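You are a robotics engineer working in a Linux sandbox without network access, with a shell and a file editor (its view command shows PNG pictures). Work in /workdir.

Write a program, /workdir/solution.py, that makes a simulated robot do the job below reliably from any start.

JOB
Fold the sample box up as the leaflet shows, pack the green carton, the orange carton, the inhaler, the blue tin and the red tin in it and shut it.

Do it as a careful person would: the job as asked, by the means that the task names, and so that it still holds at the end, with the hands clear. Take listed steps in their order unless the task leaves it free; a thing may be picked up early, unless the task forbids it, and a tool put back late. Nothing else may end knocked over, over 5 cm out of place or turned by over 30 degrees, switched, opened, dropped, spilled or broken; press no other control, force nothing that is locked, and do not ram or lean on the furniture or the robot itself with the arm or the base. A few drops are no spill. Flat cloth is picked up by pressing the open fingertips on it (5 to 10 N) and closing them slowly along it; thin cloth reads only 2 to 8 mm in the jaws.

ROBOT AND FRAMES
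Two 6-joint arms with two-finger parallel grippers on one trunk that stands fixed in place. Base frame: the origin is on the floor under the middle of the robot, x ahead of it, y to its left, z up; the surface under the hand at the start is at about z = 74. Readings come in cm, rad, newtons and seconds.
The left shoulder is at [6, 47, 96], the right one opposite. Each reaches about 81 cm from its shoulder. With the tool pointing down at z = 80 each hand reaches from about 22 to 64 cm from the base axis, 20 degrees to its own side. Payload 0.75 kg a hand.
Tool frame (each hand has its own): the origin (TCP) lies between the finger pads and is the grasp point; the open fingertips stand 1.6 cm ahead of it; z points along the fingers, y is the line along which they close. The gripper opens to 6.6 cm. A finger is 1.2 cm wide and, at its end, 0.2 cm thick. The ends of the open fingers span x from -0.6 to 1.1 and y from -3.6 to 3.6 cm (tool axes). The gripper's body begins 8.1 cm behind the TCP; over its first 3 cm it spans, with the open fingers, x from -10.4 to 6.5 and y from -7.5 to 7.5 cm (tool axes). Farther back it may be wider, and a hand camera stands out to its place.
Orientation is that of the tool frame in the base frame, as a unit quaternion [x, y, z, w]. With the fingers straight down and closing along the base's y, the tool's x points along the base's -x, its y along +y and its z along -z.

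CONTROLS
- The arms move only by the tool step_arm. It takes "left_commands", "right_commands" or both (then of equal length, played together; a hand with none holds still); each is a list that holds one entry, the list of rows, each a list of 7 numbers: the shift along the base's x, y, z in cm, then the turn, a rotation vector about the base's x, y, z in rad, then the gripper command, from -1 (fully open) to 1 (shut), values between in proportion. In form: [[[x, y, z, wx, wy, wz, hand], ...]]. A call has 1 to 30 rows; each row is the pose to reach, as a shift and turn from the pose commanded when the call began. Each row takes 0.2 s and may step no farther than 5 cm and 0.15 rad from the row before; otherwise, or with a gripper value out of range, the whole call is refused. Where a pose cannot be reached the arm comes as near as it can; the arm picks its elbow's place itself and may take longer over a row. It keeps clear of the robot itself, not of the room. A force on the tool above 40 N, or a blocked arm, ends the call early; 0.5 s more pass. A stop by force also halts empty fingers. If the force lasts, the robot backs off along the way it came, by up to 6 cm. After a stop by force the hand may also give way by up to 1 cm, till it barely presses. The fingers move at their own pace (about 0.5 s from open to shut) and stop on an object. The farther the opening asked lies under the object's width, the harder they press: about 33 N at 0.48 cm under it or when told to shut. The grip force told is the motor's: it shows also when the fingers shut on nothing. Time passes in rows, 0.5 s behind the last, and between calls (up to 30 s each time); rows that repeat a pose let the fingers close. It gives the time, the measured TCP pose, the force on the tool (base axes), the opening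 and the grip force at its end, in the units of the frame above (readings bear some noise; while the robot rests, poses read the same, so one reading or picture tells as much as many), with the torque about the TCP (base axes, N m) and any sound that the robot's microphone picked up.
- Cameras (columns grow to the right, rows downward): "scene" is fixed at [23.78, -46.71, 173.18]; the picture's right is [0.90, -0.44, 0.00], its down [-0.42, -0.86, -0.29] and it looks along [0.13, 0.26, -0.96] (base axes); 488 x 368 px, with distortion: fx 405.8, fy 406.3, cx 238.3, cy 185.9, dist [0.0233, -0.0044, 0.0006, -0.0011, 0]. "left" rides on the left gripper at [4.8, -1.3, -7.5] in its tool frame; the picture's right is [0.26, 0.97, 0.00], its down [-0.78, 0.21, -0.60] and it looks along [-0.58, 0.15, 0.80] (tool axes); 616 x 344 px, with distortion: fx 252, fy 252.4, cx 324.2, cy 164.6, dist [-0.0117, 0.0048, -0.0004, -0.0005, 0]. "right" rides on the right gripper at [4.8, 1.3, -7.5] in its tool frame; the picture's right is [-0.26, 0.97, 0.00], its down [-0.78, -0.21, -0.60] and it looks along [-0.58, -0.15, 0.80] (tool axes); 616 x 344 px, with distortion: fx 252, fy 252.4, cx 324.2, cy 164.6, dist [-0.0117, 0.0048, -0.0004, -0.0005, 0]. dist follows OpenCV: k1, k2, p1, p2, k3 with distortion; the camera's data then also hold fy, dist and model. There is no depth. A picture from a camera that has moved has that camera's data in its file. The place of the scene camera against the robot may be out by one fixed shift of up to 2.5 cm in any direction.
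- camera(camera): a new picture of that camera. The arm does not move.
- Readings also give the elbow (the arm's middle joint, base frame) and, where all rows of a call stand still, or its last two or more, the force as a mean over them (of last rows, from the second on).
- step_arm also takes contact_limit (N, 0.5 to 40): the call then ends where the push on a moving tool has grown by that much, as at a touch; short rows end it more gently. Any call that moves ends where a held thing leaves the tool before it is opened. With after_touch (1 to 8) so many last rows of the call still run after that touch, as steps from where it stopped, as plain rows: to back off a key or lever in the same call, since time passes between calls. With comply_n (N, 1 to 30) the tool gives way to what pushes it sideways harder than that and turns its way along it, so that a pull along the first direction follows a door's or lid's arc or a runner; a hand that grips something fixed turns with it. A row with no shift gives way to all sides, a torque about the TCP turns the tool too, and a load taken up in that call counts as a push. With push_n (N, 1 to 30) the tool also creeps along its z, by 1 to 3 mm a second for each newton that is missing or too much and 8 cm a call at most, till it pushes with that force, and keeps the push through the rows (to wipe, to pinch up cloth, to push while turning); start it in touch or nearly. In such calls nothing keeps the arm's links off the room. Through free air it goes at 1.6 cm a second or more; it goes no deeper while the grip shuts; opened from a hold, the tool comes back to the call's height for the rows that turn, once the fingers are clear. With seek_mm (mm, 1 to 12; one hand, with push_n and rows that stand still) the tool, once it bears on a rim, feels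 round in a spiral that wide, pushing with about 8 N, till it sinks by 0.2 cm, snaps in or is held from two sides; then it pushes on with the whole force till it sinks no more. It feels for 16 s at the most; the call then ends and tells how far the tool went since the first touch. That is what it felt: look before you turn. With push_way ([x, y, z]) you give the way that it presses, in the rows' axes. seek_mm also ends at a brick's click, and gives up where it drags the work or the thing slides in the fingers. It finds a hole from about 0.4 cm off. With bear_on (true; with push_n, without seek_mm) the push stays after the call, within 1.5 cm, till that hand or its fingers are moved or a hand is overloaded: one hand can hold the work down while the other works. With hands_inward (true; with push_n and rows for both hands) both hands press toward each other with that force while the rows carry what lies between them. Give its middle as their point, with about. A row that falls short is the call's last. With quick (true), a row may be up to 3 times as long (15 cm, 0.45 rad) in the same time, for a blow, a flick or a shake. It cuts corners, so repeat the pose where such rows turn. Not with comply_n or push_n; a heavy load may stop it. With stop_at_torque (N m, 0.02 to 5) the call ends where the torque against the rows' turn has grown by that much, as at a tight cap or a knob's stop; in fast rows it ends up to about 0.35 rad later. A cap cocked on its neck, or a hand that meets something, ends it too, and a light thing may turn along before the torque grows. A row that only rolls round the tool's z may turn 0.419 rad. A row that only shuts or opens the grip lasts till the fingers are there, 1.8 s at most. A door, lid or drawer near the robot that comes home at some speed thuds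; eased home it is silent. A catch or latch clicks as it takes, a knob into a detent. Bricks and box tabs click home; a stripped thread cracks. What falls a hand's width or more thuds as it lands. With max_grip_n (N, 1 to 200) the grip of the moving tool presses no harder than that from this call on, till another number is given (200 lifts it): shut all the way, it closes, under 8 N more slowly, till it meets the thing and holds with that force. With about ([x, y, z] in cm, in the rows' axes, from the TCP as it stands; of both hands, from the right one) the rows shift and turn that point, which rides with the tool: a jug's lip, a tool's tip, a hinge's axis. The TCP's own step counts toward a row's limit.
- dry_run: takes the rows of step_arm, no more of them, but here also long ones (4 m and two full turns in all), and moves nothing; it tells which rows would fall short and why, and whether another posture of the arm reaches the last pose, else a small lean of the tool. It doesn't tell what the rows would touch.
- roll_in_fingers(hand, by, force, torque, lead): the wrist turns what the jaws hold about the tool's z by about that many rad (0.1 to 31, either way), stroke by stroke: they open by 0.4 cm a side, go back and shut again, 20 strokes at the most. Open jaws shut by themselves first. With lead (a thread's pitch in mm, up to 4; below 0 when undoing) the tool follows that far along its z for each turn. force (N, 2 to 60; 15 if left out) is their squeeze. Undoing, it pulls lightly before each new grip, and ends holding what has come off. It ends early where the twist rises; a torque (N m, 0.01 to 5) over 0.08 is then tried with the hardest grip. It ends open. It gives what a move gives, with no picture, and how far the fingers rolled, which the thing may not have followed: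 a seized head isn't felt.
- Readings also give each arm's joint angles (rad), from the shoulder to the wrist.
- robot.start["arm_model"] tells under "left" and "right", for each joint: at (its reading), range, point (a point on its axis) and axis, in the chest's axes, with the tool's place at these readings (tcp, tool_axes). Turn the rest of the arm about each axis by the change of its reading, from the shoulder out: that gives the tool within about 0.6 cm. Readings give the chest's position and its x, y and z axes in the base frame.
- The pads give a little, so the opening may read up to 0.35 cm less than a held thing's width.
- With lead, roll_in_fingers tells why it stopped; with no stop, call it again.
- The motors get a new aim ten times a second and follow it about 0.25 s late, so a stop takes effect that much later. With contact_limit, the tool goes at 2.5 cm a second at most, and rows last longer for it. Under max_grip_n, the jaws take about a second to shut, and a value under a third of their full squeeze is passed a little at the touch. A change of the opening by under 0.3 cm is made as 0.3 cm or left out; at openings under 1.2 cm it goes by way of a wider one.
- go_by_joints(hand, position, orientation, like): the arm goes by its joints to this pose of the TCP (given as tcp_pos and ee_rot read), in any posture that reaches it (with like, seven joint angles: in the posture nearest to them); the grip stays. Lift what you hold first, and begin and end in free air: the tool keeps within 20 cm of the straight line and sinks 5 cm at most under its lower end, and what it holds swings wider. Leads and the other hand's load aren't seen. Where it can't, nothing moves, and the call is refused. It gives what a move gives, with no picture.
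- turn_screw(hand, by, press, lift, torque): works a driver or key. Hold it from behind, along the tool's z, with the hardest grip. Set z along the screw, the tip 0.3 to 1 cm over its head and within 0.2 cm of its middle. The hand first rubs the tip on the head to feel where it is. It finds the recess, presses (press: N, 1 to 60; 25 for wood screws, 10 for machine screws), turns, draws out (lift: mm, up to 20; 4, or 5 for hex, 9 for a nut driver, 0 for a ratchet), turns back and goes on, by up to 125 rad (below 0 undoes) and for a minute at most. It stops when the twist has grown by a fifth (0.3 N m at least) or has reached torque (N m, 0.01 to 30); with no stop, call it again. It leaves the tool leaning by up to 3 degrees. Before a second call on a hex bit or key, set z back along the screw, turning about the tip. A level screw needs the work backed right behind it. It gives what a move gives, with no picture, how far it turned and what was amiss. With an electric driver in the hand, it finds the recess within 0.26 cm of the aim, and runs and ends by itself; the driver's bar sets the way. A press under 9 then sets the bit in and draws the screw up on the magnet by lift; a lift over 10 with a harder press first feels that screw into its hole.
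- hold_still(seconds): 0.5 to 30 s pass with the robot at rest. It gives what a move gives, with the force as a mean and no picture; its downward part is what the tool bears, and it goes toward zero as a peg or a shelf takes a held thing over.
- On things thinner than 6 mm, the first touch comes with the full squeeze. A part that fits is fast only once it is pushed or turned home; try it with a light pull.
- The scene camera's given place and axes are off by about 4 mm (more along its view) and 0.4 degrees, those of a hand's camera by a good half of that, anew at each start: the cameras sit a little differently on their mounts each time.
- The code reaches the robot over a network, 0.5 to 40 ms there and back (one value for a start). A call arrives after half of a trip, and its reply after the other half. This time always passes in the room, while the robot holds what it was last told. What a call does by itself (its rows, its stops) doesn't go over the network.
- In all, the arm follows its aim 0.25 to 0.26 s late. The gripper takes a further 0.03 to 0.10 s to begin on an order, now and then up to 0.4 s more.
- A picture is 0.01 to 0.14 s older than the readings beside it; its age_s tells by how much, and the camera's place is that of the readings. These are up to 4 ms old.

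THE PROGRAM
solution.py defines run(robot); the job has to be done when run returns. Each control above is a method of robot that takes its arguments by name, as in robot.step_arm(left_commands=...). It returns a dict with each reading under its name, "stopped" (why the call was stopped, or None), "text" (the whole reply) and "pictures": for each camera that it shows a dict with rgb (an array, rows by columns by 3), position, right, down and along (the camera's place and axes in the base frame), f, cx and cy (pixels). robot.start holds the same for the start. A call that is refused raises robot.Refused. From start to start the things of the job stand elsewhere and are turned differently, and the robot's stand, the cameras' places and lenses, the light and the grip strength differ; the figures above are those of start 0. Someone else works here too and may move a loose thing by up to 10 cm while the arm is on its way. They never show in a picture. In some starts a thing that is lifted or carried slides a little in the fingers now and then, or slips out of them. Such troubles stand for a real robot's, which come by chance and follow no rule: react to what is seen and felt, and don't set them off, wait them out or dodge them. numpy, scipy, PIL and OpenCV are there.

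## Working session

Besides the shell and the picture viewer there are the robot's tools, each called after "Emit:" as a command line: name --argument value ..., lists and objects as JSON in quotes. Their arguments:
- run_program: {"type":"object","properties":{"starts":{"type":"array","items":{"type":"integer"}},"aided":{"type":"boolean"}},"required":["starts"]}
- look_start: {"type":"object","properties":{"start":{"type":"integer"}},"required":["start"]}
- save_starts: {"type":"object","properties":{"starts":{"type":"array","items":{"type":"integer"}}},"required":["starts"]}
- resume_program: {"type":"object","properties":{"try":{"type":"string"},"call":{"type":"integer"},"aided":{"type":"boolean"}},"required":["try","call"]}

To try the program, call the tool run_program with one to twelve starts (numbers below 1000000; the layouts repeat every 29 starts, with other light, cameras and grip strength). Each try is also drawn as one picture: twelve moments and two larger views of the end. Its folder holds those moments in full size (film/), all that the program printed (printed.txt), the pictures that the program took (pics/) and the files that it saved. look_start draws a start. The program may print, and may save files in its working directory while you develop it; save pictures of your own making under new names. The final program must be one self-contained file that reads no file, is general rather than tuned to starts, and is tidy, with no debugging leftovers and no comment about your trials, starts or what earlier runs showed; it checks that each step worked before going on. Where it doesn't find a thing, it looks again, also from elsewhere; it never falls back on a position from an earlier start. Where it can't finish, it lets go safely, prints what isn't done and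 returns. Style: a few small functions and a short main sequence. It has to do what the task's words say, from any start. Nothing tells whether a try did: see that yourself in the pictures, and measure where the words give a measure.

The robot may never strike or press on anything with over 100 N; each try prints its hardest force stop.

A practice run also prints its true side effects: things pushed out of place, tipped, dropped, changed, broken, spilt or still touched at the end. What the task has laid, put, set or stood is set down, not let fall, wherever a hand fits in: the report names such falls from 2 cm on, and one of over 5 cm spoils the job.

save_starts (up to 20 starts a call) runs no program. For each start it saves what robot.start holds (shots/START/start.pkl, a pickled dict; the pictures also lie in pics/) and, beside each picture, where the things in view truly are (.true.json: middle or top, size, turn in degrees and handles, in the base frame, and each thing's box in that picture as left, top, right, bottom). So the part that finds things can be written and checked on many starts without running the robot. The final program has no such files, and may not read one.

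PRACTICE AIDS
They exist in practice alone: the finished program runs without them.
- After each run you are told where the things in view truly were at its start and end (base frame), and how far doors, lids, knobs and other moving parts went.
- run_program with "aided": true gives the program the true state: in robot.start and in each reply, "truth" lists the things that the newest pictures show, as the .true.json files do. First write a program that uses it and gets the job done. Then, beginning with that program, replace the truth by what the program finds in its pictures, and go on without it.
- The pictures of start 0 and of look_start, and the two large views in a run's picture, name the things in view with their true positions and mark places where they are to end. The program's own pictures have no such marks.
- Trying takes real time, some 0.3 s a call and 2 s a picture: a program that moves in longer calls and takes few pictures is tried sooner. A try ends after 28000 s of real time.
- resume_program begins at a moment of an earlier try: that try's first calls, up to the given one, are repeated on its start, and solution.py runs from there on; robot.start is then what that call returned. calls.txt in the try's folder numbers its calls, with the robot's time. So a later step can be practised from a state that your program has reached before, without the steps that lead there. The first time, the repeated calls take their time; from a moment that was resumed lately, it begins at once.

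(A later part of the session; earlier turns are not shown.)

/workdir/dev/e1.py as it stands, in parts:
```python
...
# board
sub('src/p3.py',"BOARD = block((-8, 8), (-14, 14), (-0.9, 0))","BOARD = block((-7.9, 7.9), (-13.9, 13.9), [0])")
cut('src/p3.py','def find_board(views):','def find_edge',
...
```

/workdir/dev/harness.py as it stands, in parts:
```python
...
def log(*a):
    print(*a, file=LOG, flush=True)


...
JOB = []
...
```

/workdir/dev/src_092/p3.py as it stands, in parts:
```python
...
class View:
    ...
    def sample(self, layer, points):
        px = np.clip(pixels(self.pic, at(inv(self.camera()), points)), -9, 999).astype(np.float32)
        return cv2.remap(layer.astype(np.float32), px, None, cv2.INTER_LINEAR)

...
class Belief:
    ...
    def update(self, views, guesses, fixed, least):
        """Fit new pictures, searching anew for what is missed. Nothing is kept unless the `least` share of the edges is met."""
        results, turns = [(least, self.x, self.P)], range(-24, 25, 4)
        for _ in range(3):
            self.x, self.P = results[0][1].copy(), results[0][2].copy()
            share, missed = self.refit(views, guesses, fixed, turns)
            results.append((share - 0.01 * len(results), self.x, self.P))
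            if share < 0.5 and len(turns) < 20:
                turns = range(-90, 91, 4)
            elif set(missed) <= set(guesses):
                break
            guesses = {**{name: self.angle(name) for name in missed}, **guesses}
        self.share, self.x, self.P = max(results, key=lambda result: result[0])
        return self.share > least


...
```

```bash
cd /workdir && cat src/p6.py src/p7.py
```

```text
# ---------------------------------------------------------------- folding a panel up from the table

LOCKED = {'front': 89.5, 'top': 82, 'inner': 97, 'far side': 89.5, 'near side': 89.5, 'far front ear': 90, 'near front ear': 90}


def stroke(arm, C, side, panel, angle):
    """Hold the card down with one fingertip, catch the panel's edge with the other, and swing it up while closing."""
    def low(tilt, width, x, above=0):
        return C @ jaws(side, tilt, width, x, max(CARD, -width * np.sin(tilt * DEG)) + above), width

    def pivot(axis=0):
        return at(inv(C) @ arm.pose(), TIP + Y * side * arm.opening() / 2)[axis]
    length = panel.span(angle)
    x, tilt = polar(angle) @ (length, CARD / 2) + 0.5 - OPEN, -4.5 if angle < 9 else -0.5
    arm.travel(low(tilt, OPEN, x + 1, 4.5)[0])
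    arm.move(low(tilt, OPEN, x + 0.8, 2.5), low(tilt, OPEN, x, 1.2), free=True)
    if angle < 9:
        arm.land(low(tilt, OPEN, x)[0])
        for k in range(2, 6):
            arm.press(low(tilt, OPEN, x - 0.4 * k), force=4, speed=2, rub=-5 * C[:3, 0], finger=-side * 3.3, rest=1)
            if pivot() < x - 0.7:
                break
        x = pivot()
        arm.press(low(tilt, OPEN, x), *[low(4.2 * f - 4.7, OPEN - 0.8 * f, x + 0.2 * f) for f in fractions(6)],
                  force=15, speed=5, rub=-2.5 * C[:3, 0], max_grip_n=11)
    else:
        arm.land(low(tilt, OPEN, x)[0], finger=side * 3.3)
        x = pivot()
        arm.press(low(0, OPEN, x), low(1, 5.9, x), force=15, speed=3, max_grip_n=11, finger=side * 3.3, rest=2)
    x, behind = pivot(), arm.opening() + 0.1 - length * np.cos(angle * DEG)
    width = arm.opening() - (behind * (0.32 + angle / 70) if angle < 27 else 0.8)
    arm.width = width - 0.45 if angle < 27 else max(0, length * np.cos((panel.most - 47) * DEG))
    with suppress(Failed):
        arm.press(C @ jaws(side, 47, width, x), force=15, speed=3, finger=side * width / 2, rest=8, holding=True,
                  max_grip_n=panel.grip if angle < 27 else 11)
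    arm.sunk(arm.goal[2, 3] - arm.pose()[2, 3])
    arm.width, x, z = arm.opening(), pivot(), pivot(2) - CARD
    with suppress(Failed):
        arm.press(low(47, min(OPEN, arm.width + 1), x, z), low(3, OPEN, x, z), force=3, finger=side * 3, max_grip_n=200, speed=8)
    arm.move(low(0, OPEN, x, z + 2), free=True)


def bend_over(arm, C, side, panel, angle):
    """Hold the card down with one fingertip and lead the standing panel far over with the other, so that it sets upright."""
    length = panel.span(angle)
    back, lever = min(4.8, 5.9 - polar(angle) @ (length, CARD / 2)), 1.7 + 0.3 * length

    def hand(tilt, width, z=CARD):
        return C @ jaws(side, tilt, width, -back, z), width

    def leading(angle):
        d = polar(angle, lever) + polar(angle - 90, CARD / 2) + (back, -CARD / 2)
        return hand(np.arctan2(d[1], d[0]) / DEG, norm(d))
    way = [leading(a) for a in np.linspace(85, panel.most, 6)]
    arm.travel(hand(0, OPEN, 7)[0])
    arm.move(hand(2, OPEN, 1.5), free=True)
    arm.land(hand(2, OPEN)[0], finger=side * 3)
    arm.press(hand(5, back + 1.2), way[0], force=4, speed=6, finger=side * 3)
    with suppress(Failed):
        arm.press(*way[:4], speed=5, finger=side * 1.5)
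        arm.press(*way[3:], force=16 if length > 4.5 else 13, speed=4, rest=12)
    with suppress(Failed):
        arm.press(way[4], way[2], way[0], hand(10, OPEN), force=3, finger=side * 2, speed=8)
    arm.move(hand(0, OPEN, 2), free=True)


class Panel:
    """A panel that is folded up from the table till it rests at `goal` degrees, being bent to `most` for that.

    Others are the panels that may bend along with it; grip is how hard it may be squeezed by its edge.
    """

    def __init__(self, name, length, goal, most, middle=0, offset=0, others=(), grip=11):
        self.name, self.length, self.goal, self.most, self.others, self.grip = name, length, goal, most, others, grip

        def poses(along, side):
            return [self.frame(along) @ T for T in (jaws(side, -4.5, OPEN, length - 6.1, 0.52), jaws(side, 27, 4.5, -0.3),
                                                    jaws(side, 47, 4.5, -0.3), *[jaws(side, tilt, 3, -4.2 * (goal > 60)) for tilt in (30, 44)])]
        self.frame = lambda along: crease(name, middle + along) @ shift(offset, 0, 0)
        self.stance = Stance('right', poses, (0,) if middle else (0, -2.5, 2.5), SIDES)

    def angle(self, job):
        return job.angle(self.name) + (job.angle('inner') if self.name == 'top' else 0)

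    def span(self, angle):
        return self.length - (0.55 * min(1, angle / 30) if self.name == 'front' else 0)

    def fold(self, job, later=()):
        def act():
            if self.name == 'front' and self.angle(job) < 9 and FRONT_WALL[0].angle(job) < 68:
                FRONT_WALL[0].fold(job, later)
            job.make_room(self.stance, later=later)
            along, side = job.choose(self.stance)
            angle = self.angle(job)
            (stroke if angle < 13.5 * self.span(angle) else bend_over)(job.right, job.box() @ self.frame(along), side, self, angle)
            job.overlook(job.right, self.frame(0)[:3, 3])
            job.look(guesses(min(angle + 28, self.goal + 8)))
            if self.angle(job) < min(angle + 9, 36):    # from above, a flat panel looks much like a low one
                job.belief.expect(self.name, 0, 3)

        def guesses(angle=None):
            angle = job.angle(self.name) if angle is None else angle
            return {self.name: angle, **{name: job.angle(name) for name in self.others}}
        goals = iter(self.goal - np.maximum(0, np.arange(15) - 6))
        job.attempts(14, f'the {self.name} does not stand', lambda: self.angle(job) >= next(goals), act, guesses)


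SIDE_WALLS = [Panel(end + 'side', 4.87, 77, 149, others=(end + 'front ear', end + 'back ear')) for end in ('far ', 'near ')]
FRONT_WALL = [Panel('top', 5.03, 77, 152, offset=0.34, others=['inner'], grip=7), Panel('front', 5.55, 43, 135, others=['top'])]
LID_PARTS = [Panel('flap', 3.99, 65, 132), Panel('far wing', 4.06, 89, 172, -20.1), Panel('near wing', 4.06, 89, 172, -20.1)]


# ---------------------------------------------------------------- the ears

def sweep(name, side, f, out=2.6, z=CARD):
    """One fingertip pins the floor while the other, from `out` beside the wall, leads an ear in as f goes from 0 to 1."""
    corner = np.array([1 if 'far' in name else -1, 1 if 'front' in name else -1])

    def spot(angle, r):
        return corner * ((9.15, 6.83) + polar(angle + 90, r))
    pin = spot(142, 3)
    ahead = np.sqrt(OPEN ** 2 - (9.15 + out - abs(pin[0])) ** 2) - 6.83 + abs(pin[1])
    first, far = -np.arctan2(out, ahead) / DEG, np.hypot(out, ahead)
    d = spot(first + (134 - first) * f, far + (3 - far) * min(1, 2 * f) ** 2) - pin
    width = min(OPEN, norm(d))
    return lying(*pin, np.arctan2(d[1], d[0]) / DEG, 0) @ jaws(side, 4 - 40 * max(0, f - 0.8), width, 0, z), width


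EARS = {name: Stance('right', lambda side: [sweep(name, side, f)[0] for f in (0, 0.5, 1)], SIDES)
        for name in ('far front ear', 'far back ear', 'near back ear', 'near front ear')}


def fold_ear(job, name, later):
    panel = SIDE_WALLS['near' in name]
    arm, wall = job.right, panel.name

    def act():
        if job.angle(wall) < 70 and max(map(job.angle, panel.others)) < 30:
            panel.fold(job, later)
        job.make_room(EARS[name], later=later)
        (side,), out = job.choose(EARS[name]), 4.68 * np.cos(job.angle(wall) * DEG) + 2.1 - 0.05 * min(0, job.angle(name))

        def hand(f, z=CARD):
            T, width = sweep(name, side, f, min(out, 4.1), z)
            return job.box() @ T, width
        way = [hand(f) for f in np.linspace(0, 1, 12)]
        arm.travel(hand(0, 6.5)[0])
        arm.settle()
        arm.move(hand(0, 1.2), free=True)
        arm.land(way[0][0], finger=side * 3)
        with suppress(Failed):
            arm.press(*way, force=15, finger=side * 1.5, rest=12, speed=9)
        arm.press(*way[-2:-8:-1], force=4, finger=side * 1.5)
        arm.move(shift(0, 0, 7) @ arm.goal, free=True)
        job.overlook(arm, at(inv(job.box()), arm.goal[:3, 3]))
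        job.look({name: 72, wall: 78})
    job.attempts(4, f'the {name} does not stay in', lambda: job.angle(name) > 52, act, lambda: {name: 20, wall: 80})
    straighten(job, wall, later)


PINCH = {wall.name: Stance('right', lambda side: [crease(wall.name) @ jaws(side, 0, 4.4, -1.2, 1)], SIDES, slack=1)
         for wall in SIDE_WALLS}


def straighten(job, wall, later=()):
    """Pinch a side wall that leans out and bend it a little past upright."""
    def act():
        job.make_room(PINCH[wall], later=later)
        arm, C, (side,) = job.right, job.box() @ crease(wall), job.choose(PINCH[wall])
        arm.travel(C @ jaws(side, 0, 4.4, 4.87 * np.cos(job.angle(wall) * DEG) - 2.5, 5.5), 4.4)
        arm.move(C @ jaws(side, 0, 4.4, -1.2, 1), (C @ jaws(side, 0, 0.3, -0.15, 1), 0.3), 0, C @ jaws(side, 14, 0.3, -0.35, 1), rest=6)
        arm.move((C @ jaws(side, 0, 4, -1.5, 1.5), 4), C @ jaws(side, 0, 4, -1.5, 6.5), free=True)
        job.overlook(arm, crease(wall)[:3, 3])
        job.look({wall: 81})
    with suppress(Failed):
        job.attempts(2, f'the {wall} leans', lambda: job.angle(wall) > 76, act, lambda: {wall: 80})


def fold_walls(job):
    """Leaflet steps 2 to 4: the side walls, the ears, and the front wall with its top creased."""
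    steps = [panel.stance for panel in SIDE_WALLS] + list(EARS.values()) + [panel.stance for panel in FRONT_WALL]
    for panel in sorted(SIDE_WALLS, key=lambda panel: -min(0, panel.stance.room(job.room, job.box()).max())):
        panel.fold(job, steps[2:])
    for k, name in enumerate(EARS):
        fold_ear(job, name, steps[3 + k:])
    for panel in FRONT_WALL:
        panel.fold(job, steps[-1:])


# ---------------------------------------------------------------- rolling the front wall over the ears

ACROSS = lying(0, 0, 90, 0)     # x along v


def leaning(degrees):
    """Fingers that point down, and by so much toward the back of the box."""
    return -np.r_[0, polar(degrees)[::-1]]


def pinning(side):
    return tool(leaning(-35), side * X, np.array([0, -3, 0.45]))


def rolling(lean, side, tilt, width, x, z):
    """Jaws that close along v. As they come upright they lean sideways, which lengthens the arm's reach."""
    return ACROSS @ jaws(side, tilt, width, x, z, lean * np.clip(1.45 + tilt / 25, 0, 1))


PIN = Stance('right', lambda side: [pinning(side)], SIDES)
ROLL = Stance('left', lambda lean, side: [rolling(lean, side, *args) for args in (
    (-45, OPEN, 5.6, 6.4), (-36, 5.5, 2.9, 6.5), (-20, 5, 2.4, 4.9), (2, 1, 6.3, 0.7))], (0, 10, 20), SIDES)


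def bear_on(arm, T, width):
    """Hold the floor of the box down till this hand is moved again."""
    arm.travel(T @ shift(0, 0, -8), width)
    arm.settle()
    arm.land(T)
    arm.press(T, force=15, rest=4, bear_on=True)


def roll_over(arm, B, lean, side, start, upright):
    """Push the front wall nearly upright with one finger and lead the inner wall down behind the ears with the other."""
    def pushing(angle, tilt, width=OPEN, gap=0):
        outer = (7.16, CARD / 2) + polar(angle, 3.6) + polar(angle - 90, CARD / 2) + polar(tilt, gap)
        return B @ rolling(lean, side, tilt, width, *outer - polar(tilt, width)), width

    def leading(angle, tilt, gap=0):
        out = np.interp(angle, (190, 212), (4.4 * np.cos(upright * DEG), 0))
        inner = (6.48 + out, 5.05) + polar(angle, 3.9) + polar(angle - 90, CARD / 2)
        width = (7.3 + out - inner[0]) / np.cos(tilt * DEG) - gap
        return B @ rolling(lean, side, tilt, width, *inner), width
    first = pushing(start, -42, gap=0.75)[0]
    arm.travel(first @ shift(0, 0, -5), over=12)
    arm.settle()
    for way in ([first], [pushing(max(a, start), -43) for a in (0, 58, 68)], [pushing(a, -45) for a in (76, upright)],
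                [pushing(upright, -47, w) for w in (6, 5.6)]):
        arm.follow(*way, tries=3)
    for step in ((160, -36), (175, -27), (190, -20), (197, -17), (205, -14), (212, -11, 0.1), (220, -9, 0.2)):
        arm.insist(leading(*step), tries=3, rest=2)
    need(arm.pose()[2, 3] < leading(*step)[0][2, 3] + 1.2, 'the inner wall is caught on the ears')


def squeeze_home(arm, B, lean, side):
    """Squeeze the two walls together low down, rocking the fingers till the tabs click into their slots."""
    def hand(tilt, width, z):
        return B @ rolling(lean, side, tilt, width, 7.3 - width * np.cos(tilt * DEG), z + lean / 100)
    arm.insist((hand(-4, 3.9, 1.4), 3.9))
    for _ in range(3):
        for width, z in ((3.6, 0.65), (2.6, 0.6)):
            arm.insist((hand(0, width, z), width), tries=3)
        arm.insist((hand(0, 1.9, 0.6), 0), tries=1, rest=8, max_grip_n=200)
        for _ in range(5):
            for tilt, z in ((-11, 0.8), (1, 0.6)):
                arm.insist(hand(tilt, arm.opening() - 0.15, z), tries=1, rest=3)
            if arm.clicks >= 2 and arm.opening() < 1:
                return
    if arm.opening() > 0.9:
        arm.insist((hand(0, OPEN, 1), OPEN), (B @ rolling(lean, side, -20, OPEN, 1.5, 4.5), OPEN))
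        raise Failed('the tabs do not take')


def lock_front(job):
    """Leaflet step 5."""
    def act():
        for panel in SIDE_WALLS:
            straighten(job, panel.name)
        job.make_room(ROLL, PIN)
        arm, way = job.left, job.choose(ROLL)
        job.park(job.right)
        arm.travel(shift(0, 6, 9) @ job.box() @ ROLL.poses[ROLL.choices.index(way), 0], over=14)
        job.look()
        bear_on(job.right, job.box() @ pinning(*job.choose(PIN)), 3)
        guesses.update(front=50, top=68, inner=20)
        if job.angle('front') < 72:
            roll_over(arm, job.box(), *way, job.angle('front'), next(uprights))
        else:
            arm.travel(job.box() @ rolling(*way, 0, 6, 3, 6.5), 6)
            arm.settle()
            arm.move(job.box() @ rolling(*way, 0, 6, 3, 1.8), speed=6)
        guesses.update(front=80, top=82, inner=85)
        squeeze_home(arm, job.box(), *way)
        for name, angle in LOCKED.items():
            job.belief.expect(name, angle, 0.5)
        job.locked = True
        job.clear()
        job.look({'front': 90})
        job.locked = job.angle('front') > 80
    guesses, uprights = {}, iter((84, 80, 87, 78, 84))
    job.attempts(5, 'the front wall is not locked', lambda: job.locked, act, lambda: guesses)


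def crease_lid(job):
    """The folds of leaflet step 7, which are made while the table still backs the lid."""
    for k, panel in enumerate(LID_PARTS):
        panel.fold(job, [p.stance for p in LID_PARTS[k + 1:]])


# ---------------------------------------------------------------- raising the back wall and the lid

def on_lid(back, lid, flap=0, panel='lid'):
    angles = {'back': back, 'lid': lid, 'flap': flap}
    return panel_frames([angles.get(name, 0) * DEG for name in NAMES])[NAMES.index(panel)]


def spreading(end, side, width, z=CARD):
    return lying(6 * end, -9.9, 90 - 9 * end, 0) @ jaws(side, 25, width, 0, z), width


def on_wing(side, back, lid=0):
    return on_lid(back, lid) @ tool(leaning(-45), side * X, np.array([8.6, -19.5, 2]))


def holding_down(v):
    return tool(leaning(23), Y, np.array([-4, v, 0.4]))


SPREAD = {end: Stance('right', lambda side: [spreading(end, side, w)[0] for w in (0.2, OPEN)], SIDES) for end in SIDES}
HOLD = Stance('left', lambda v: [holding_down(v)], (-1, 0.3))
RAISE = Stance('right', lambda side: [on_wing(side, back, 4) for back in (0, 45, 90)], SIDES)


def spread_ear(job, end):
    """Stand behind a back ear and open the fingers, so that it sets square and lets the back wall come up."""
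    name = ('far' if end > 0 else 'near') + ' back ear'

    def act():
        job.make_room(SPREAD[end], later=[*SPREAD.values(), HOLD, RAISE])
        arm, B, (side,) = job.right, job.box(), job.choose(SPREAD[end])
        arm.travel(B @ spreading(end, side, 0.2, 6.5)[0], 0.2)
        arm.settle()
        arm.land(B @ spreading(end, side, 0.2)[0])
        arm.press((B @ spreading(end, side, OPEN)[0], OPEN), force=10, finger=side * 2, speed=4, rest=10)
        arm.press((B @ spreading(end, side, 3)[0], 3), force=4, finger=side * 2, speed=6)
        arm.move(shift(0, 0, 7) @ arm.goal, free=True)
        job.overlook(arm, (6 * end, -7, 0))
        job.belief.expect(name, 86, 3)
        job.look()
    with suppress(Failed):
        job.attempts(5, f'the {name} is in the way', lambda: job.angle(name) > 79, act)


def raise_lid(job):
    """Leaflet step 6: with the floor held down, the lid is led up by a wing till the back wall stands."""
    def act():
        job.make_room(RAISE, HOLD, LOWER, TUCK, *SLOTS.values(), least=-0.1)
        job.make_room(RAISE, HOLD, later=(LOWER, TUCK, *SLOTS.values()), least=-0.5)
        arm, B, (side,) = job.right, job.box(), job.choose(RAISE)
        first = B @ on_wing(side, job.angle('back'), job.angle('lid'))
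        arm.travel(first @ shift(0, 0, -5), 3)
        bear_on(job.left, B @ shift(0.7 * min(job.failures, 2), 0, 0) @ holding_down(*job.choose(HOLD)), 0.2)
        arm.settle()
        arm.move(first, 0, max_grip_n=200)
        arm.move(*[B @ on_wing(side, back, 4) for back in range(10, 81, 10) if back > job.angle('back')], speed=8, holding=True)
        arm.follow(B @ on_wing(side, 90, 4), holding=True, rest=7)
        arm.move(*[B @ on_wing(side, back, 95 - back) for back in (80, 70, 60, 50, 40, 28)], speed=8, rest=12)
        arm.move(B @ on_wing(side, 34, 50), B @ on_wing(side, 40, 33), speed=8)
        arm.move(3, arm.goal @ shift(0, 0, -6))
        job.park(arm)
        job.clear()
        job.look({'back': 38, 'lid': 30})
    for end in SIDES:
        spread_ear(job, end)
    job.attempts(5, 'the back wall does not stand', lambda: job.angle('back') > 30, act, lambda: {'back': 20, 'lid': 5})


# ---------------------------------------------------------------- shutting

def lid_spot(back, lid, gap=0):
    return at(on_lid(back, lid), (0, -16.24, -0.25 - gap))


def pushing_lid(side, back, lid, gap=0):
    return tool(leaning(-55 + max(0, back + lid - 70) / 3), side * X, lid_spot(back, lid, gap))


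def astride(side, lid, behind=-7.5, width=None):
    """One fingertip on the lid and the other behind the back wall, or, with a width given, still above it."""
    d = lid_spot(90, lid)[1:] - (behind, 4.1)
    lean, width = (25, width) if width else (np.arctan2(d[1], d[0]) / DEG, norm(d))
    return tool(leaning(-lean), side * Y, lid_spot(90, lid), side * width / 2), width


def fronting(way, v, z):
    lean, side = way
    return tool(leaning(lean), side * X, np.array([0, v, z]))


def on_flap(way, lid, flap, gap=0):
    lever = np.interp(lid, (65, 74), (2.85, 2.2))
    return fronting(way, *at(on_lid(90, lid, flap, 'flap'), (0, -25.36 - lever, -0.25 - gap))[1:])


LOWER = Stance('right', lambda side, turned: [pushing_lid(side, 42, 20), pushing_lid(side, 90, 55), astride(turned, 55, width=0.2)[0],
                                              astride(turned, 62)[0], astride(turned, 92)[0]], SIDES, SIDES)
TUCK = Stance('left', lambda *way: [fronting(way, 10.5, 4), fronting(way, 7.5, 4), on_flap(way, 66, 108)], (45, 36), SIDES)


def lower_lid(job, side, turned):
    """Push the lid over till its wings are in, and end astride its crease."""
    arm, B, back, lid = job.right, job.box(), job.angle('back'), job.angle('lid')
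    first = B @ pushing_lid(side, back, lid, 1)
    arm.travel(shift(*-5 * B[:3, 1]) @ first, 0.2, over=23)
    arm.move(first, free=True)
    arm.settle()
    for angles in ((back, lid), (65, lid + 3), (90, min(lid + 10, 50)), (90, 55)):
        arm.follow(B @ pushing_lid(side, *angles))
    arm.move(*[(B @ astride(turned, 55, width=w)[0], w) for w in (0.2, 6.4)], speed=8)
    for behind in (-8.2, -7.5):
        T, width = astride(turned, 62, behind)
        arm.follow((B @ T, width))


def tuck_flap(job, way, turned):
    """Bend the flap back with the left hand while the right lowers the lid, and push the lid home."""
    left, right, B = job.left, job.right, job.box()

    def lower(lid):
        T, width = astride(turned, lid)
        right.follow((B @ T, width), speed=5)
    left.move(B @ fronting(way, 10.5, 5), B @ fronting(way, 10.5, 10.5), B @ on_flap(way, 62, job.angle('flap'), 1.2), free=True)
    left.settle()
    left.follow(B @ on_flap(way, 62, 88), speed=5)
    for lid, flap in ((65, 111), (71, 109), (76, 104)):
        left.follow(B @ on_flap(way, lid, flap), speed=5)
        lower(lid)
    left.move(left.goal @ shift(0, 0, -2), speed=5)
    for lid in (84, 93):
        lower(lid)
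    right.move(OPEN, shift(*Z - 0.3 * B[:3, 1]) @ right.goal)
    right.move(shift(*8 * Z - 4 * B[:3, 1]) @ right.goal, free=True)


def shut_lid(job):
    """Leaflet step 8."""
    def act():
        job.make_room(LOWER, TUCK, least=-1)
        way, (side, turned), B = job.choose(TUCK), job.choose(LOWER), job.box()
        job.left.travel(B @ fronting(way, 9.5, 4), over=10)
        job.left.settle()
        job.left.move(B @ fronting(way, 7.5, 4), speed=5)
        lower_lid(job, side, turned)
        tuck_flap(job, way, turned)
        job.park(job.left)
        job.overlook(job.right, (0, 0, 0), 22)
        job.belief.expect('flap', 88, 3)
        job.look({'back': 88, 'lid': 92})
    job.attempts(4, 'the lid does not stay shut', lambda: job.angle('back') + job.angle('lid') > 174, act,
                 lambda: {'back': 45, 'lid': 45})
```

```bash
cd /workdir && cat src/p8.py src/p9.py; cat dev/harness.py
```

```text
# ---------------------------------------------------------------- packing

LEANS = np.arange(-40, 41, 10)
FINGERS = np.array([(0.2 + x * (0.65 + 0.42 * back), y * (0.2 + 0.47 * back), 1.6 - back)
                    for back in np.arange(0, 9.1, 0.5) for x in SIDES for y in SIDES])


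def gripping(sample, spin, lean, tilt=0):
    """The tool pose, in a sample's frame, with the open fingers astride it and touching what it lies on."""
    R = rot(X * tilt * DEG) @ rot(Y * lean * DEG)
    tip = (-lean / 50, 0, 0.75 * np.sin(abs(lean) * DEG) + OPEN / 2 * np.sin(abs(tilt) * DEG))
    return lying(*sample.grip, spin, 0) @ pose(R, tip) @ tool(-Z, Y, 0)


def in_slot(sample, yaw):
    return lying(*sample.slot, yaw, CARD + 0.55)


def outside(P):
    """How far points (box frame) lie outside the walls."""
    return np.maximum(np.abs(P[..., 0]) - 9.15, np.abs(P[..., 1]) - 6.7)


def box_gap(T, width):
    """The room that the hand has, at poses in the box frame, from the walls and the raised lid."""
    P = at(T, np.r_[FINGERS + np.sign(FINGERS) * Y * width / 2, HULL[2:]])
    ring = outside(P)
    walls = np.maximum(ring * np.sign(ring[..., :4].mean(-1, keepdims=True)) - 0.2, P[..., 2] - 5.2)
    lid = np.max([P[..., 1] + 6.7 + 0.35 * P[..., 2], np.abs(P[..., 0]) - 10, P[..., 2] - 20], 0)
    return np.minimum(walls, lid).min(-1)


def slot_stance(sample):
    """The ways of setting a sample down in its place that keep the hand off the walls."""
    yaws = range(0, 360, 30) if sample.round else (90, -90)
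    stance = Stance('left', lambda spin, lean, yaw: [in_slot(sample, yaw) @ gripping(sample, spin, lean)],
                    [0] if sample.round else (0, 180), LEANS[1:-1], yaws, slack=0.9)
    stance.keep(box_gap(stance.poses[:, 0], sample.width + 0.3) > -0.45)
    return stance


SLOTS = {sample.name: slot_stance(sample) for sample in SAMPLES}


def plan_packing(job, sample, T):
    """The grip on a sample that lies at T, and the pose (box frame) in which the hand sets it down."""
    def worth(spare):
        return np.minimum(spare, 1.5) + 3 * np.minimum(spare, 0)
    room, B, slot = job.room, job.box(), SLOTS[sample.name]
    ways = ([0], LEANS, range(0, 360, 20), [0]) if sample.round else ((0, 180), LEANS, (-27, -20, -10, 0, 10, 20, 27), range(-18, 19, 9))
    spin, lean, skew, tilt = lattice(*ways)
    picks = np.array([T @ gripping(sample, *args) for args in zip(spin + skew, lean, tilt)])
    raised = shift(0, 0, 1.5) @ picks
    pick = np.minimum(room.for_hand(-1, raised[:, None]), box_gap(inv(B) @ raised, sample.width + 1.5)) + 0.7
    if T[2, 3] < room.board[2, 3] - 0.3:
        pick = np.minimum(pick, (np.abs(at(inv(room.board) @ picks, HULL[:2])[..., :2]) - (8, 14)).max(-1).min(-1) - 0.7)
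    pick = job.varied(worth(pick)) - 0.015 * np.abs(lean) - 0.007 * tilt ** 2 - 0.04 * np.abs(skew) * (not sample.round)
    pick -= 0.25 * np.maximum(norm(wrist(-1, picks), axis=1) - 56.5, 0)
    place = worth(slot.room(room, B)) + np.minimum(box_gap(slot.poses[:, 0], sample.width + 0.3), 0.5)
    end_spin, end_lean, _ = np.transpose(slot.choices)
    roll = np.abs(ik(-1, picks)[:, None, 5] - ik(-1, B @ slot.poses[:, 0])[:, 5])
    score = pick[:, None] + place - 0.003 * (lean[:, None] - end_lean) ** 2 - 99 * (spin[:, None] != end_spin) - 0.1 * roll
    i, j = np.unravel_index(score.argmax(), score.shape)
    job.debug = (lean[i], skew[i], tilt[i], end_lean[j], round(pick[i], 1), round(place[j], 1), round(roll[i, j], 1))
    return inv(T) @ picks[i], slot.poses[j, 0]


def searches(job, T):
    """The latest views, and then the left hand's and the scene's from above T and from other places over the table."""
    yield from sorted(job.views, key=lambda view: view.name != 'left')
    for p in (T[:2, 3], *at(job.room.board, (Y * 8, Y * -8))[:, :2], job.box()[:2, 3], (50, 0), (32, 25)):
        job.overlook(job.left, at(inv(job.box()), (*p, TABLE)), 22, (3, 0, 7))
        job.views = [job.view('left'), job.view('scene')]
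        yield from job.views


def locate(job, sample):
    """Find a sample, first near where it was last seen."""
    last, trust = job.seen.get(sample.name, job.room.board), 1.25 if packed(job, sample) else 1
    for k, view in enumerate(searches(job, last)):
        T, quality = sample.find(view, last if k < 5 else lying(45, 5, 0), 15 if k < 5 else 35, job.room, trust)
        if quality > 0.24:
            job.seen[sample.name] = T
            return T
    raise Failed(f'the {sample.name} is not to be seen')


def approach(job, sample):
    """Bring the open hand over a sample till its camera finds it where it was expected."""
    arm, T = job.left, locate(job, sample)
    for _ in range(5):
        need(not packed(job, sample))
        grip, place = plan_packing(job, sample, T)
        arm.travel(T @ grip @ shift(1.5, 0, -6), OPEN)
        job.views, last = [job.view('left')], T
        T = locate(job, sample)
        T = T @ lying(0, 0, (heading(last) - heading(T)) * sample.round, 0)
        if np.abs(at(T, sample.points) - at(last, sample.points)).max() < 1.5:
            return T @ grip, place
    raise Failed(f'the {sample.name} cannot be made out')


def haul(job, T, held):
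    """The way to T with these points held in the hand: low over the other samples, and just high enough over the box's walls."""
    way = job.left.route(T, 4.4)[:-1]
    way = way[:1] * 3 + [between(A, B, f) for A, B in zip(way, way[1:]) for f in fractions(4)]
    rise = [np.interp(outside(at(inv(job.box()) @ P, held)).min(), (2, 8), (7, 4.8)) - at(P, np.r_[held, HULL])[:, 2].min() for P in way]
    return [shift(0, 0, max(0, TABLE + up)) @ P for P, up in zip(way, rise)]


def packed(job, sample):
    """Whether it was seen in the box, clear of where the lid's wings and flap come down."""
    P = at(inv(job.box()) @ job.seen.get(sample.name, job.room.board), sample.points)
    return np.abs(P[:, 0]).max() < 8.5 and -7.5 < P[:, 1].min() and P[:, 1].max() < 5.9


def take(arm, sample, T):
    """Feel for what the sample lies on, and grip: level jaws just above that, tilted jaws with their lower tip on it."""
    arm.move((T @ shift(0, 0, -2.8), min(OPEN, sample.width + 3)), free=True)
    arm.settle()
    tilt = T[2, 1]
    if abs(tilt) < 0.05:
        arm.land(T)
        high = arm.pose()[2, 3] - T[2, 3]
        arm.sunk(-high)
        need(high < 1.1)
        arm.move(shift(0, 0, min(high, 0.4) + 0.2) @ T, free=True)
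        arm.move(sample.width - 1.2, max_grip_n=20, rest=3)
    else:
        arm.land(T, -3 * np.sign(tilt), 7)
        arm.press((shift(0, 0, -1.7 * abs(tilt)) @ arm.goal, sample.width - 1.2), force=5, speed=4, max_grip_n=20, rest=3)
    need(abs(arm.opening() - sample.width) < 0.7)
    arm.width = 0


def set_down(job, sample, T, grip):
    """Lower the sample, which is held by this grip, with the hand going to T, and let go of it."""
    arm = job.left
    need(abs(arm.opening() - sample.width) < 0.7)
    arm.settle()
    arm.move(T, speed=6, holding=True)
    job.seen[sample.name] = T @ inv(grip)
    arm.move(sample.width + 0.6, max_grip_n=200, rest=2)
    arm.move(T @ shift(0, 0, -3), shift(0, 0, 5) @ T @ shift(0, 0, -3), free=True)


def bring_box(job):
    job.make_room(*SLOTS.values(), later=(LOWER, TUCK), least=-1)
    job.clear()


def pack(job, sample):
    """Take a sample to its place in the box, or back again if the box has been moved meanwhile."""
    def act():
        arm, (pick, place), B = job.left, approach(job, sample), job.box()
        take(arm, sample, pick)
        S, taken = job.seen[sample.name], arm.goal
        held = at(inv(arm.pose()) @ S, sample.points)
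        arm.move(*haul(job, B @ place, held), free=True, holding=True)
        moved = norm((find_blank([job.view('scene')], job.belief, B, 12, [0])[0] - B)[:2, 3]) > 2
        if moved:
            arm.move(*haul(job, taken, held), free=True, holding=True)
        set_down(job, sample, taken if moved else B @ place, inv(S) @ pick)
        job.overlook(arm, (0, 0, 0), 17)
        job.look()
        if moved:
            bring_box(job)
        locate(job, sample)
    job.attempts(5, f'the {sample.name} is not in the box', lambda: packed(job, sample), act)


def pack_all(job):
    bring_box(job)
    job.room.load = 0
    for _ in range(2):
        for sample in SAMPLES:
            pack(job, sample)
        for sample in SAMPLES:
            with suppress(Failed):
                locate(job, sample)
    need(all(packed(job, sample) for sample in SAMPLES), 'not all of the samples lie in the box')


# ---------------------------------------------------------------- the job

STEPS = (('find the things', survey), ('fold the walls', fold_walls), ('lock the front wall', lock_front),
         ('crease the lid', crease_lid), ('raise the lid', raise_lid), ('pack the samples', pack_all),
         ('shut the lid', shut_lid))


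def run(robot):
    job = Job(robot)
    for k, (_, step) in enumerate(STEPS):
        try:
            step(job)
        except (Failed, robot.Refused) as error:
            job.release()
            print(f'Stopped, as {error}. Not done: ' + ', '.join(name for name, _ in STEPS[k:]))
            return


# ================================================================ DEV HARNESS
import pickle, time, sys, os, traceback, copy, resource
np.set_printoptions(precision=2, suppress=True, linewidth=170)
TRUE = {'front': 'front wall', 'top': 'wall top', 'inner': 'inner wall', 'back': 'back wall', 'lid': 'lid', 'flap': 'lid flap'}
for _a, _b in (('far', 'left'), ('near', 'right')):
    TRUE.update({_a + ' side': _b + ' side', _a + ' front ear': _b + ' front ear', _a + ' back ear': _b + ' back ear', _a + ' wing': _b + ' lid wing'})
SHORT = {n: ''.join(w[0] for w in n.split()).upper() if ' ' in n else n for n in TRUE}
LOG = None


def log(*a):
    print(*a, file=LOG, flush=True)


def xyw(T):
    return '(%.1f %.1f %.1f)' % (T[0, 3], T[1, 3], heading(T))


class Proxy:
    def __init__(s, robot):
        s._r, s.start, s.Refused, s.t, s.truth, s.pics = robot, robot.start, robot.Refused, robot.start.get('t', 0), {}, []
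        s.calls, s.fresh = open('calls.pkl', 'wb'), {}
        s.note(robot.start)

    def note(s, r):
        s.t = r.get('t', s.t)
        for t in r.get('truth') or []:
            s.truth[t['name'].replace('sample box ', '')] = t
            s.fresh[t['name'].replace('sample box ', '')] = s.t

    def __getattr__(s, name):
        f = getattr(s._r, name)

        def call(**kw):
            r = f(**kw)
            s.note(r)
            if name == 'camera':
                p = dict(r['pictures'][kw['camera']])
                p['png'] = cv2.imencode('.png', p.pop('rgb'))[1]
                s.pics.append((kw['camera'], p))
            else:
                pickle.dump((s.t, name, kw, {k: v for k, v in r.items() if k not in ('pictures', 'truth', 'arm_model')}, brief(s), sys._getframe(2).f_code.co_name), s.calls)
                s.calls.flush()
                ex = [l[:150] for l in r['text'].split('\n') if 'reach' in l or l.startswith('heard')]
                if r.get('stopped') or ex:
                    log('   ! %.1f' % s.t, re.sub(r'stopped in |; the commanded.*|\(the readings.*| on the tool passed its limit', '', r.get('stopped') or '')[:110], *[e.replace('hand out of reach, approached as far as the arm can', 'reach') for e in ex], '<', ' '.join(sys._getframe(k).f_code.co_name for k in (2, 3, 4)))
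            return r
        return call


def tbox(robot):
    b = robot.truth.get('sample box')
    if b:
        yaw = (b['yaw'] - 180) * DEG
        ax = [robot.truth[n] for n in ('front wall', 'back wall', 'left side', 'right side') if robot.fresh.get(n) == robot.fresh['sample box']]
        if ax:
            yaw += (np.arctan2(ax[0]['axis'][1], ax[0]['axis'][0]) - yaw + np.pi / 4) % (np.pi / 2) - np.pi / 4
        return lying(*b['centre'][:2], yaw / DEG)


def brief(robot):
    B = tbox(robot)
    if B is None:
        return ''
    return xyw(B) + ' tilt %s ' % robot.truth['sample box']['tilt'] + ' '.join('%s=%.0f' % (SHORT[n], robot.truth[m]['now']) for n, m in TRUE.items() if m in robot.truth and abs(robot.truth[m]['now']) > 0.5)


def compare(job):
    robot, B = job.robot, tbox(job.robot)
    s = xyw(job.box())
    if B is None:
        return s + ' ' + ' '.join('%s=%.0f' % (SHORT[n], job.angle(n)) for n in TRUE if abs(job.angle(n)) > 1)
    s += ' off ' + xyw(inv(B) @ job.box())
    for n, m in TRUE.items():
        if m in robot.truth and (abs(robot.truth[m]['now']) > 1 or abs(job.angle(n)) > 1):
            d = job.angle(n) - robot.truth[m]['now']
            s += ' %s=%.0f' % (SHORT[n], robot.truth[m]['now']) + ('(%+.0f)' % d + '*' * int(abs(d) > 8) if abs(d) > 2.5 else '')
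    return s


def state(job):
    d = {k: v for k, v in job.__dict__.items() if k not in ('robot', 'belief', 'room', 'right', 'left', 'angle', 'box', 'views')}
    arms = {a.side: {k: ({q: w for q, w in v.items() if q not in ('pictures', 'truth', 'text', 'arm_model')} if k == 'reading' else v)
                     for k, v in a.__dict__.items() if k not in ('robot', 'belief', 'other')} for a in (job.right, job.left)}
    return copy.deepcopy(dict(job=d, arms=arms, belief=job.belief.__dict__, room=job.room.__dict__, t=job.robot.t, step=CURRENT[0], truth=job.robot.truth, fresh=job.robot.fresh))


def restore(job, d):
    job.__dict__.update(d['job']); job.belief.__dict__.update(d['belief']); job.room.__dict__.update(d['room'])
    job.right.__dict__.update(d['arms']['right']); job.left.__dict__.update(d['arms']['left'])


def record(job, kind, before, args):
    with open('looks.pkl', 'ab') as f:
        pickle.dump(dict(kind=kind, before=before, after=state(job), args=args, pics=job.robot.pics), f)
    job.robot.pics = []


CURRENT = [0]
_look = Job.look


def _logged_look(job, *a, **k):
    before, t0 = state(job), time.process_time()
    if CURRENT[0]:
        job.robot.pics = []
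    out = _look(job, *a, **k)
    log('look %.1f' % job.robot.t, compare(job), '| %.2f' % getattr(job.belief, 'share', 0) + ' again' * (len(job.robot.pics) > 3 and CURRENT[0] > 0))
    if CONFIG.get('rescue') and CURRENT[0]:
        robot, B = job.robot, tbox(job.robot)
        E = inv(B) @ job.box()
        if norm(E[:2, 3]) > 1.6 or abs(heading(E)) > 4:
            log('  RESCUE box'); job.belief.place(B, 0.3)
        for n, m in TRUE.items():
            if m in robot.truth and robot.fresh[m] > robot.t - 12 and abs(job.angle(n) - robot.truth[m]['now']) > 9:
                log('  RESCUE', n); job.belief.expect(n, robot.truth[m]['now'], 2)
    if CURRENT[0]:
        record(job, 'look', before, (a, k))
    return out


_locate = locate


def locate(job, sample):
    before = state(job)
    T = _locate(job, sample)
    t = job.robot.truth.get(sample.name)
    if CURRENT[0]:
        log('  locate %.1f' % job.robot.t, sample.name, xyw(T), 'in box', xyw(inv(job.box()) @ T), *(['off', xyw(inv(lying(*t['centre'][:2], t['yaw'])) @ T), 'z', t['centre'][2], 'tilt', t['tilt']] if t else []))
        record(job, 'locate', before, sample.name)
    return T


_take = take


def take(arm, sample, T):
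    log('> take', sample.name, JOB[0].debug)
    try:
        _take(arm, sample, T)
    finally:
        log('  opening', arm.opening(), 'dz %.2f' % (arm.pose()[2, 3] - T[2, 3]))


JOB = []


Job.look = _logged_look
_choose = Job.choose


def _logged_choose(job, stance):
    out = _choose(job, stance)
    spare = stance.room(job.room, job.box())[stance.choices.index(out)]
    if spare < 0.3:
        log('  tight %.1f' % spare, next((k for k, v in globals().items() if v is stance), ''), out)
    return out


Job.choose = _logged_choose


def _trace(name, show):
    f = globals().get(name)

    def g(*a, **k):
        log('>', name, show(*a))
        try:
            return f(*a, **k)
        except Failed as e:
            log('  FAILED in', name, e)
            raise
    if f:
        globals()[name] = g


_trace('stroke', lambda arm, C, side, panel, angle: 'side %d len %.1f from %.0f' % (side, panel.length, angle))
_trace('bend_over', lambda arm, C, side, panel, angle: 'side %d len %.1f from %.0f' % (side, panel.length, angle))
_trace('carry', lambda job, grip, via, goal: xyw(goal))
for _n in ('fold_ear', 'straighten', 'spread_ear'):
    _trace(_n, lambda job, name, *a: name)
for _n in ('roll_over', 'squeeze_home', 'lower_lid', 'tuck_flap', 'bear_on'):
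    _trace(_n, lambda *a: '')


def run(robot):
    global LOG
    LOG = open('log.txt', 'w')
    robot = Proxy(robot)
    job, first = Job(robot), 0
    JOB.append(job)
    if CONFIG.get('resume'):
        best = None
        import glob
        for folder in [g for pat in str(CONFIG['resume']).split(',') for g in glob.glob('/workdir/runs/%s*/looks.pkl' % pat)]:
            with open(folder, 'rb') as f:
                try:
                    while True:
                        d = pickle.load(f)['after']
                        d['miss'] = abs(d['t'] - robot.t) + sum(norm(np.array(d['arms'][a]['reading'][a + '_joint angles']) - robot.start[a + '_joint angles']) for a in SIGN) * 20
                        d['folder'] = folder
                        if best is None or d['miss'] <= best['miss']:
                            best = d
                except (EOFError, pickle.UnpicklingError):
                    pass
        restore(job, best)
        robot.truth = {**best['truth'], **robot.truth}; robot.fresh = {**best['fresh'], **robot.fresh}
        first = CONFIG.get('first', max(1, best['step']))
        log('resumed', best['folder'].split('/')[-2], round(best['miss'], 2), best['t'], robot.t, first)
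        CURRENT[0] = first
        record(job, 'resume', state(job), None)
    try:
        if 'patch' in CONFIG:
            exec(CONFIG['patch'], globals(), dict(job=job))
        for k, (name, step) in enumerate(STEPS):
            if first <= k <= CONFIG.get('last', 99):
                CURRENT[0] = k
                log('==', name, '%.0f' % robot.t)
                before = state(job)
                step(job)
                if k == 0:
                    record(job, 'survey', before, None)
                    log('leaflet', xyw(job.room.leaflet), 'board', xyw(job.room.board), compare(job), 'edge', job.room.edge, 'calib', job.belief.x[:6] / DEG, job.belief.x[12:18] / DEG)
        log('DONE %.0f' % robot.t)
    except (Failed, robot.Refused) as error:
        log('STOPPED', error, '%.0f' % robot.t, traceback.format_exc().split('\n')[-4].strip()[:100])
        job.release()
    except Exception:
        log('CRASH', traceback.format_exc())
    log('cpu %.0f mem %.0f' % (time.process_time(), resource.getrusage(0).ru_maxrss / 1024))
```

```bash
cd /workdir && python - <<'E'
import re
p='src/p8.py'; s=open(p).read()
s=re.sub(r'    job\.debug = .*\n','',s); open(p,'w').write(s)
p='src/p3.py'; s=open(p).read()
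s=s.replace("        self.share, self.x, self.P = max(results, key=lambda result: result[0])\n        return self.share > least","        share, self.x, self.P = max(results, key=lambda result: result[0])\n        return share > least"); open(p,'w').write(s)
p='dev/harness.py'; s=open(p).read()
s=s.replace("log('> take', sample.name, JOB[0].debug)","log('> take', sample.name)"); open(p,'w').write(s)
E
python dev/build.py final && grep -n "debug\|open(\|pickle\|truth" solution.py; python -m pyflakes solution.py 2>&1 | head; cp -r src dev/src_093; cp solution.py dev/final_093.py
```

```text
1721 lines
python3.13: No module named pyflakes
```

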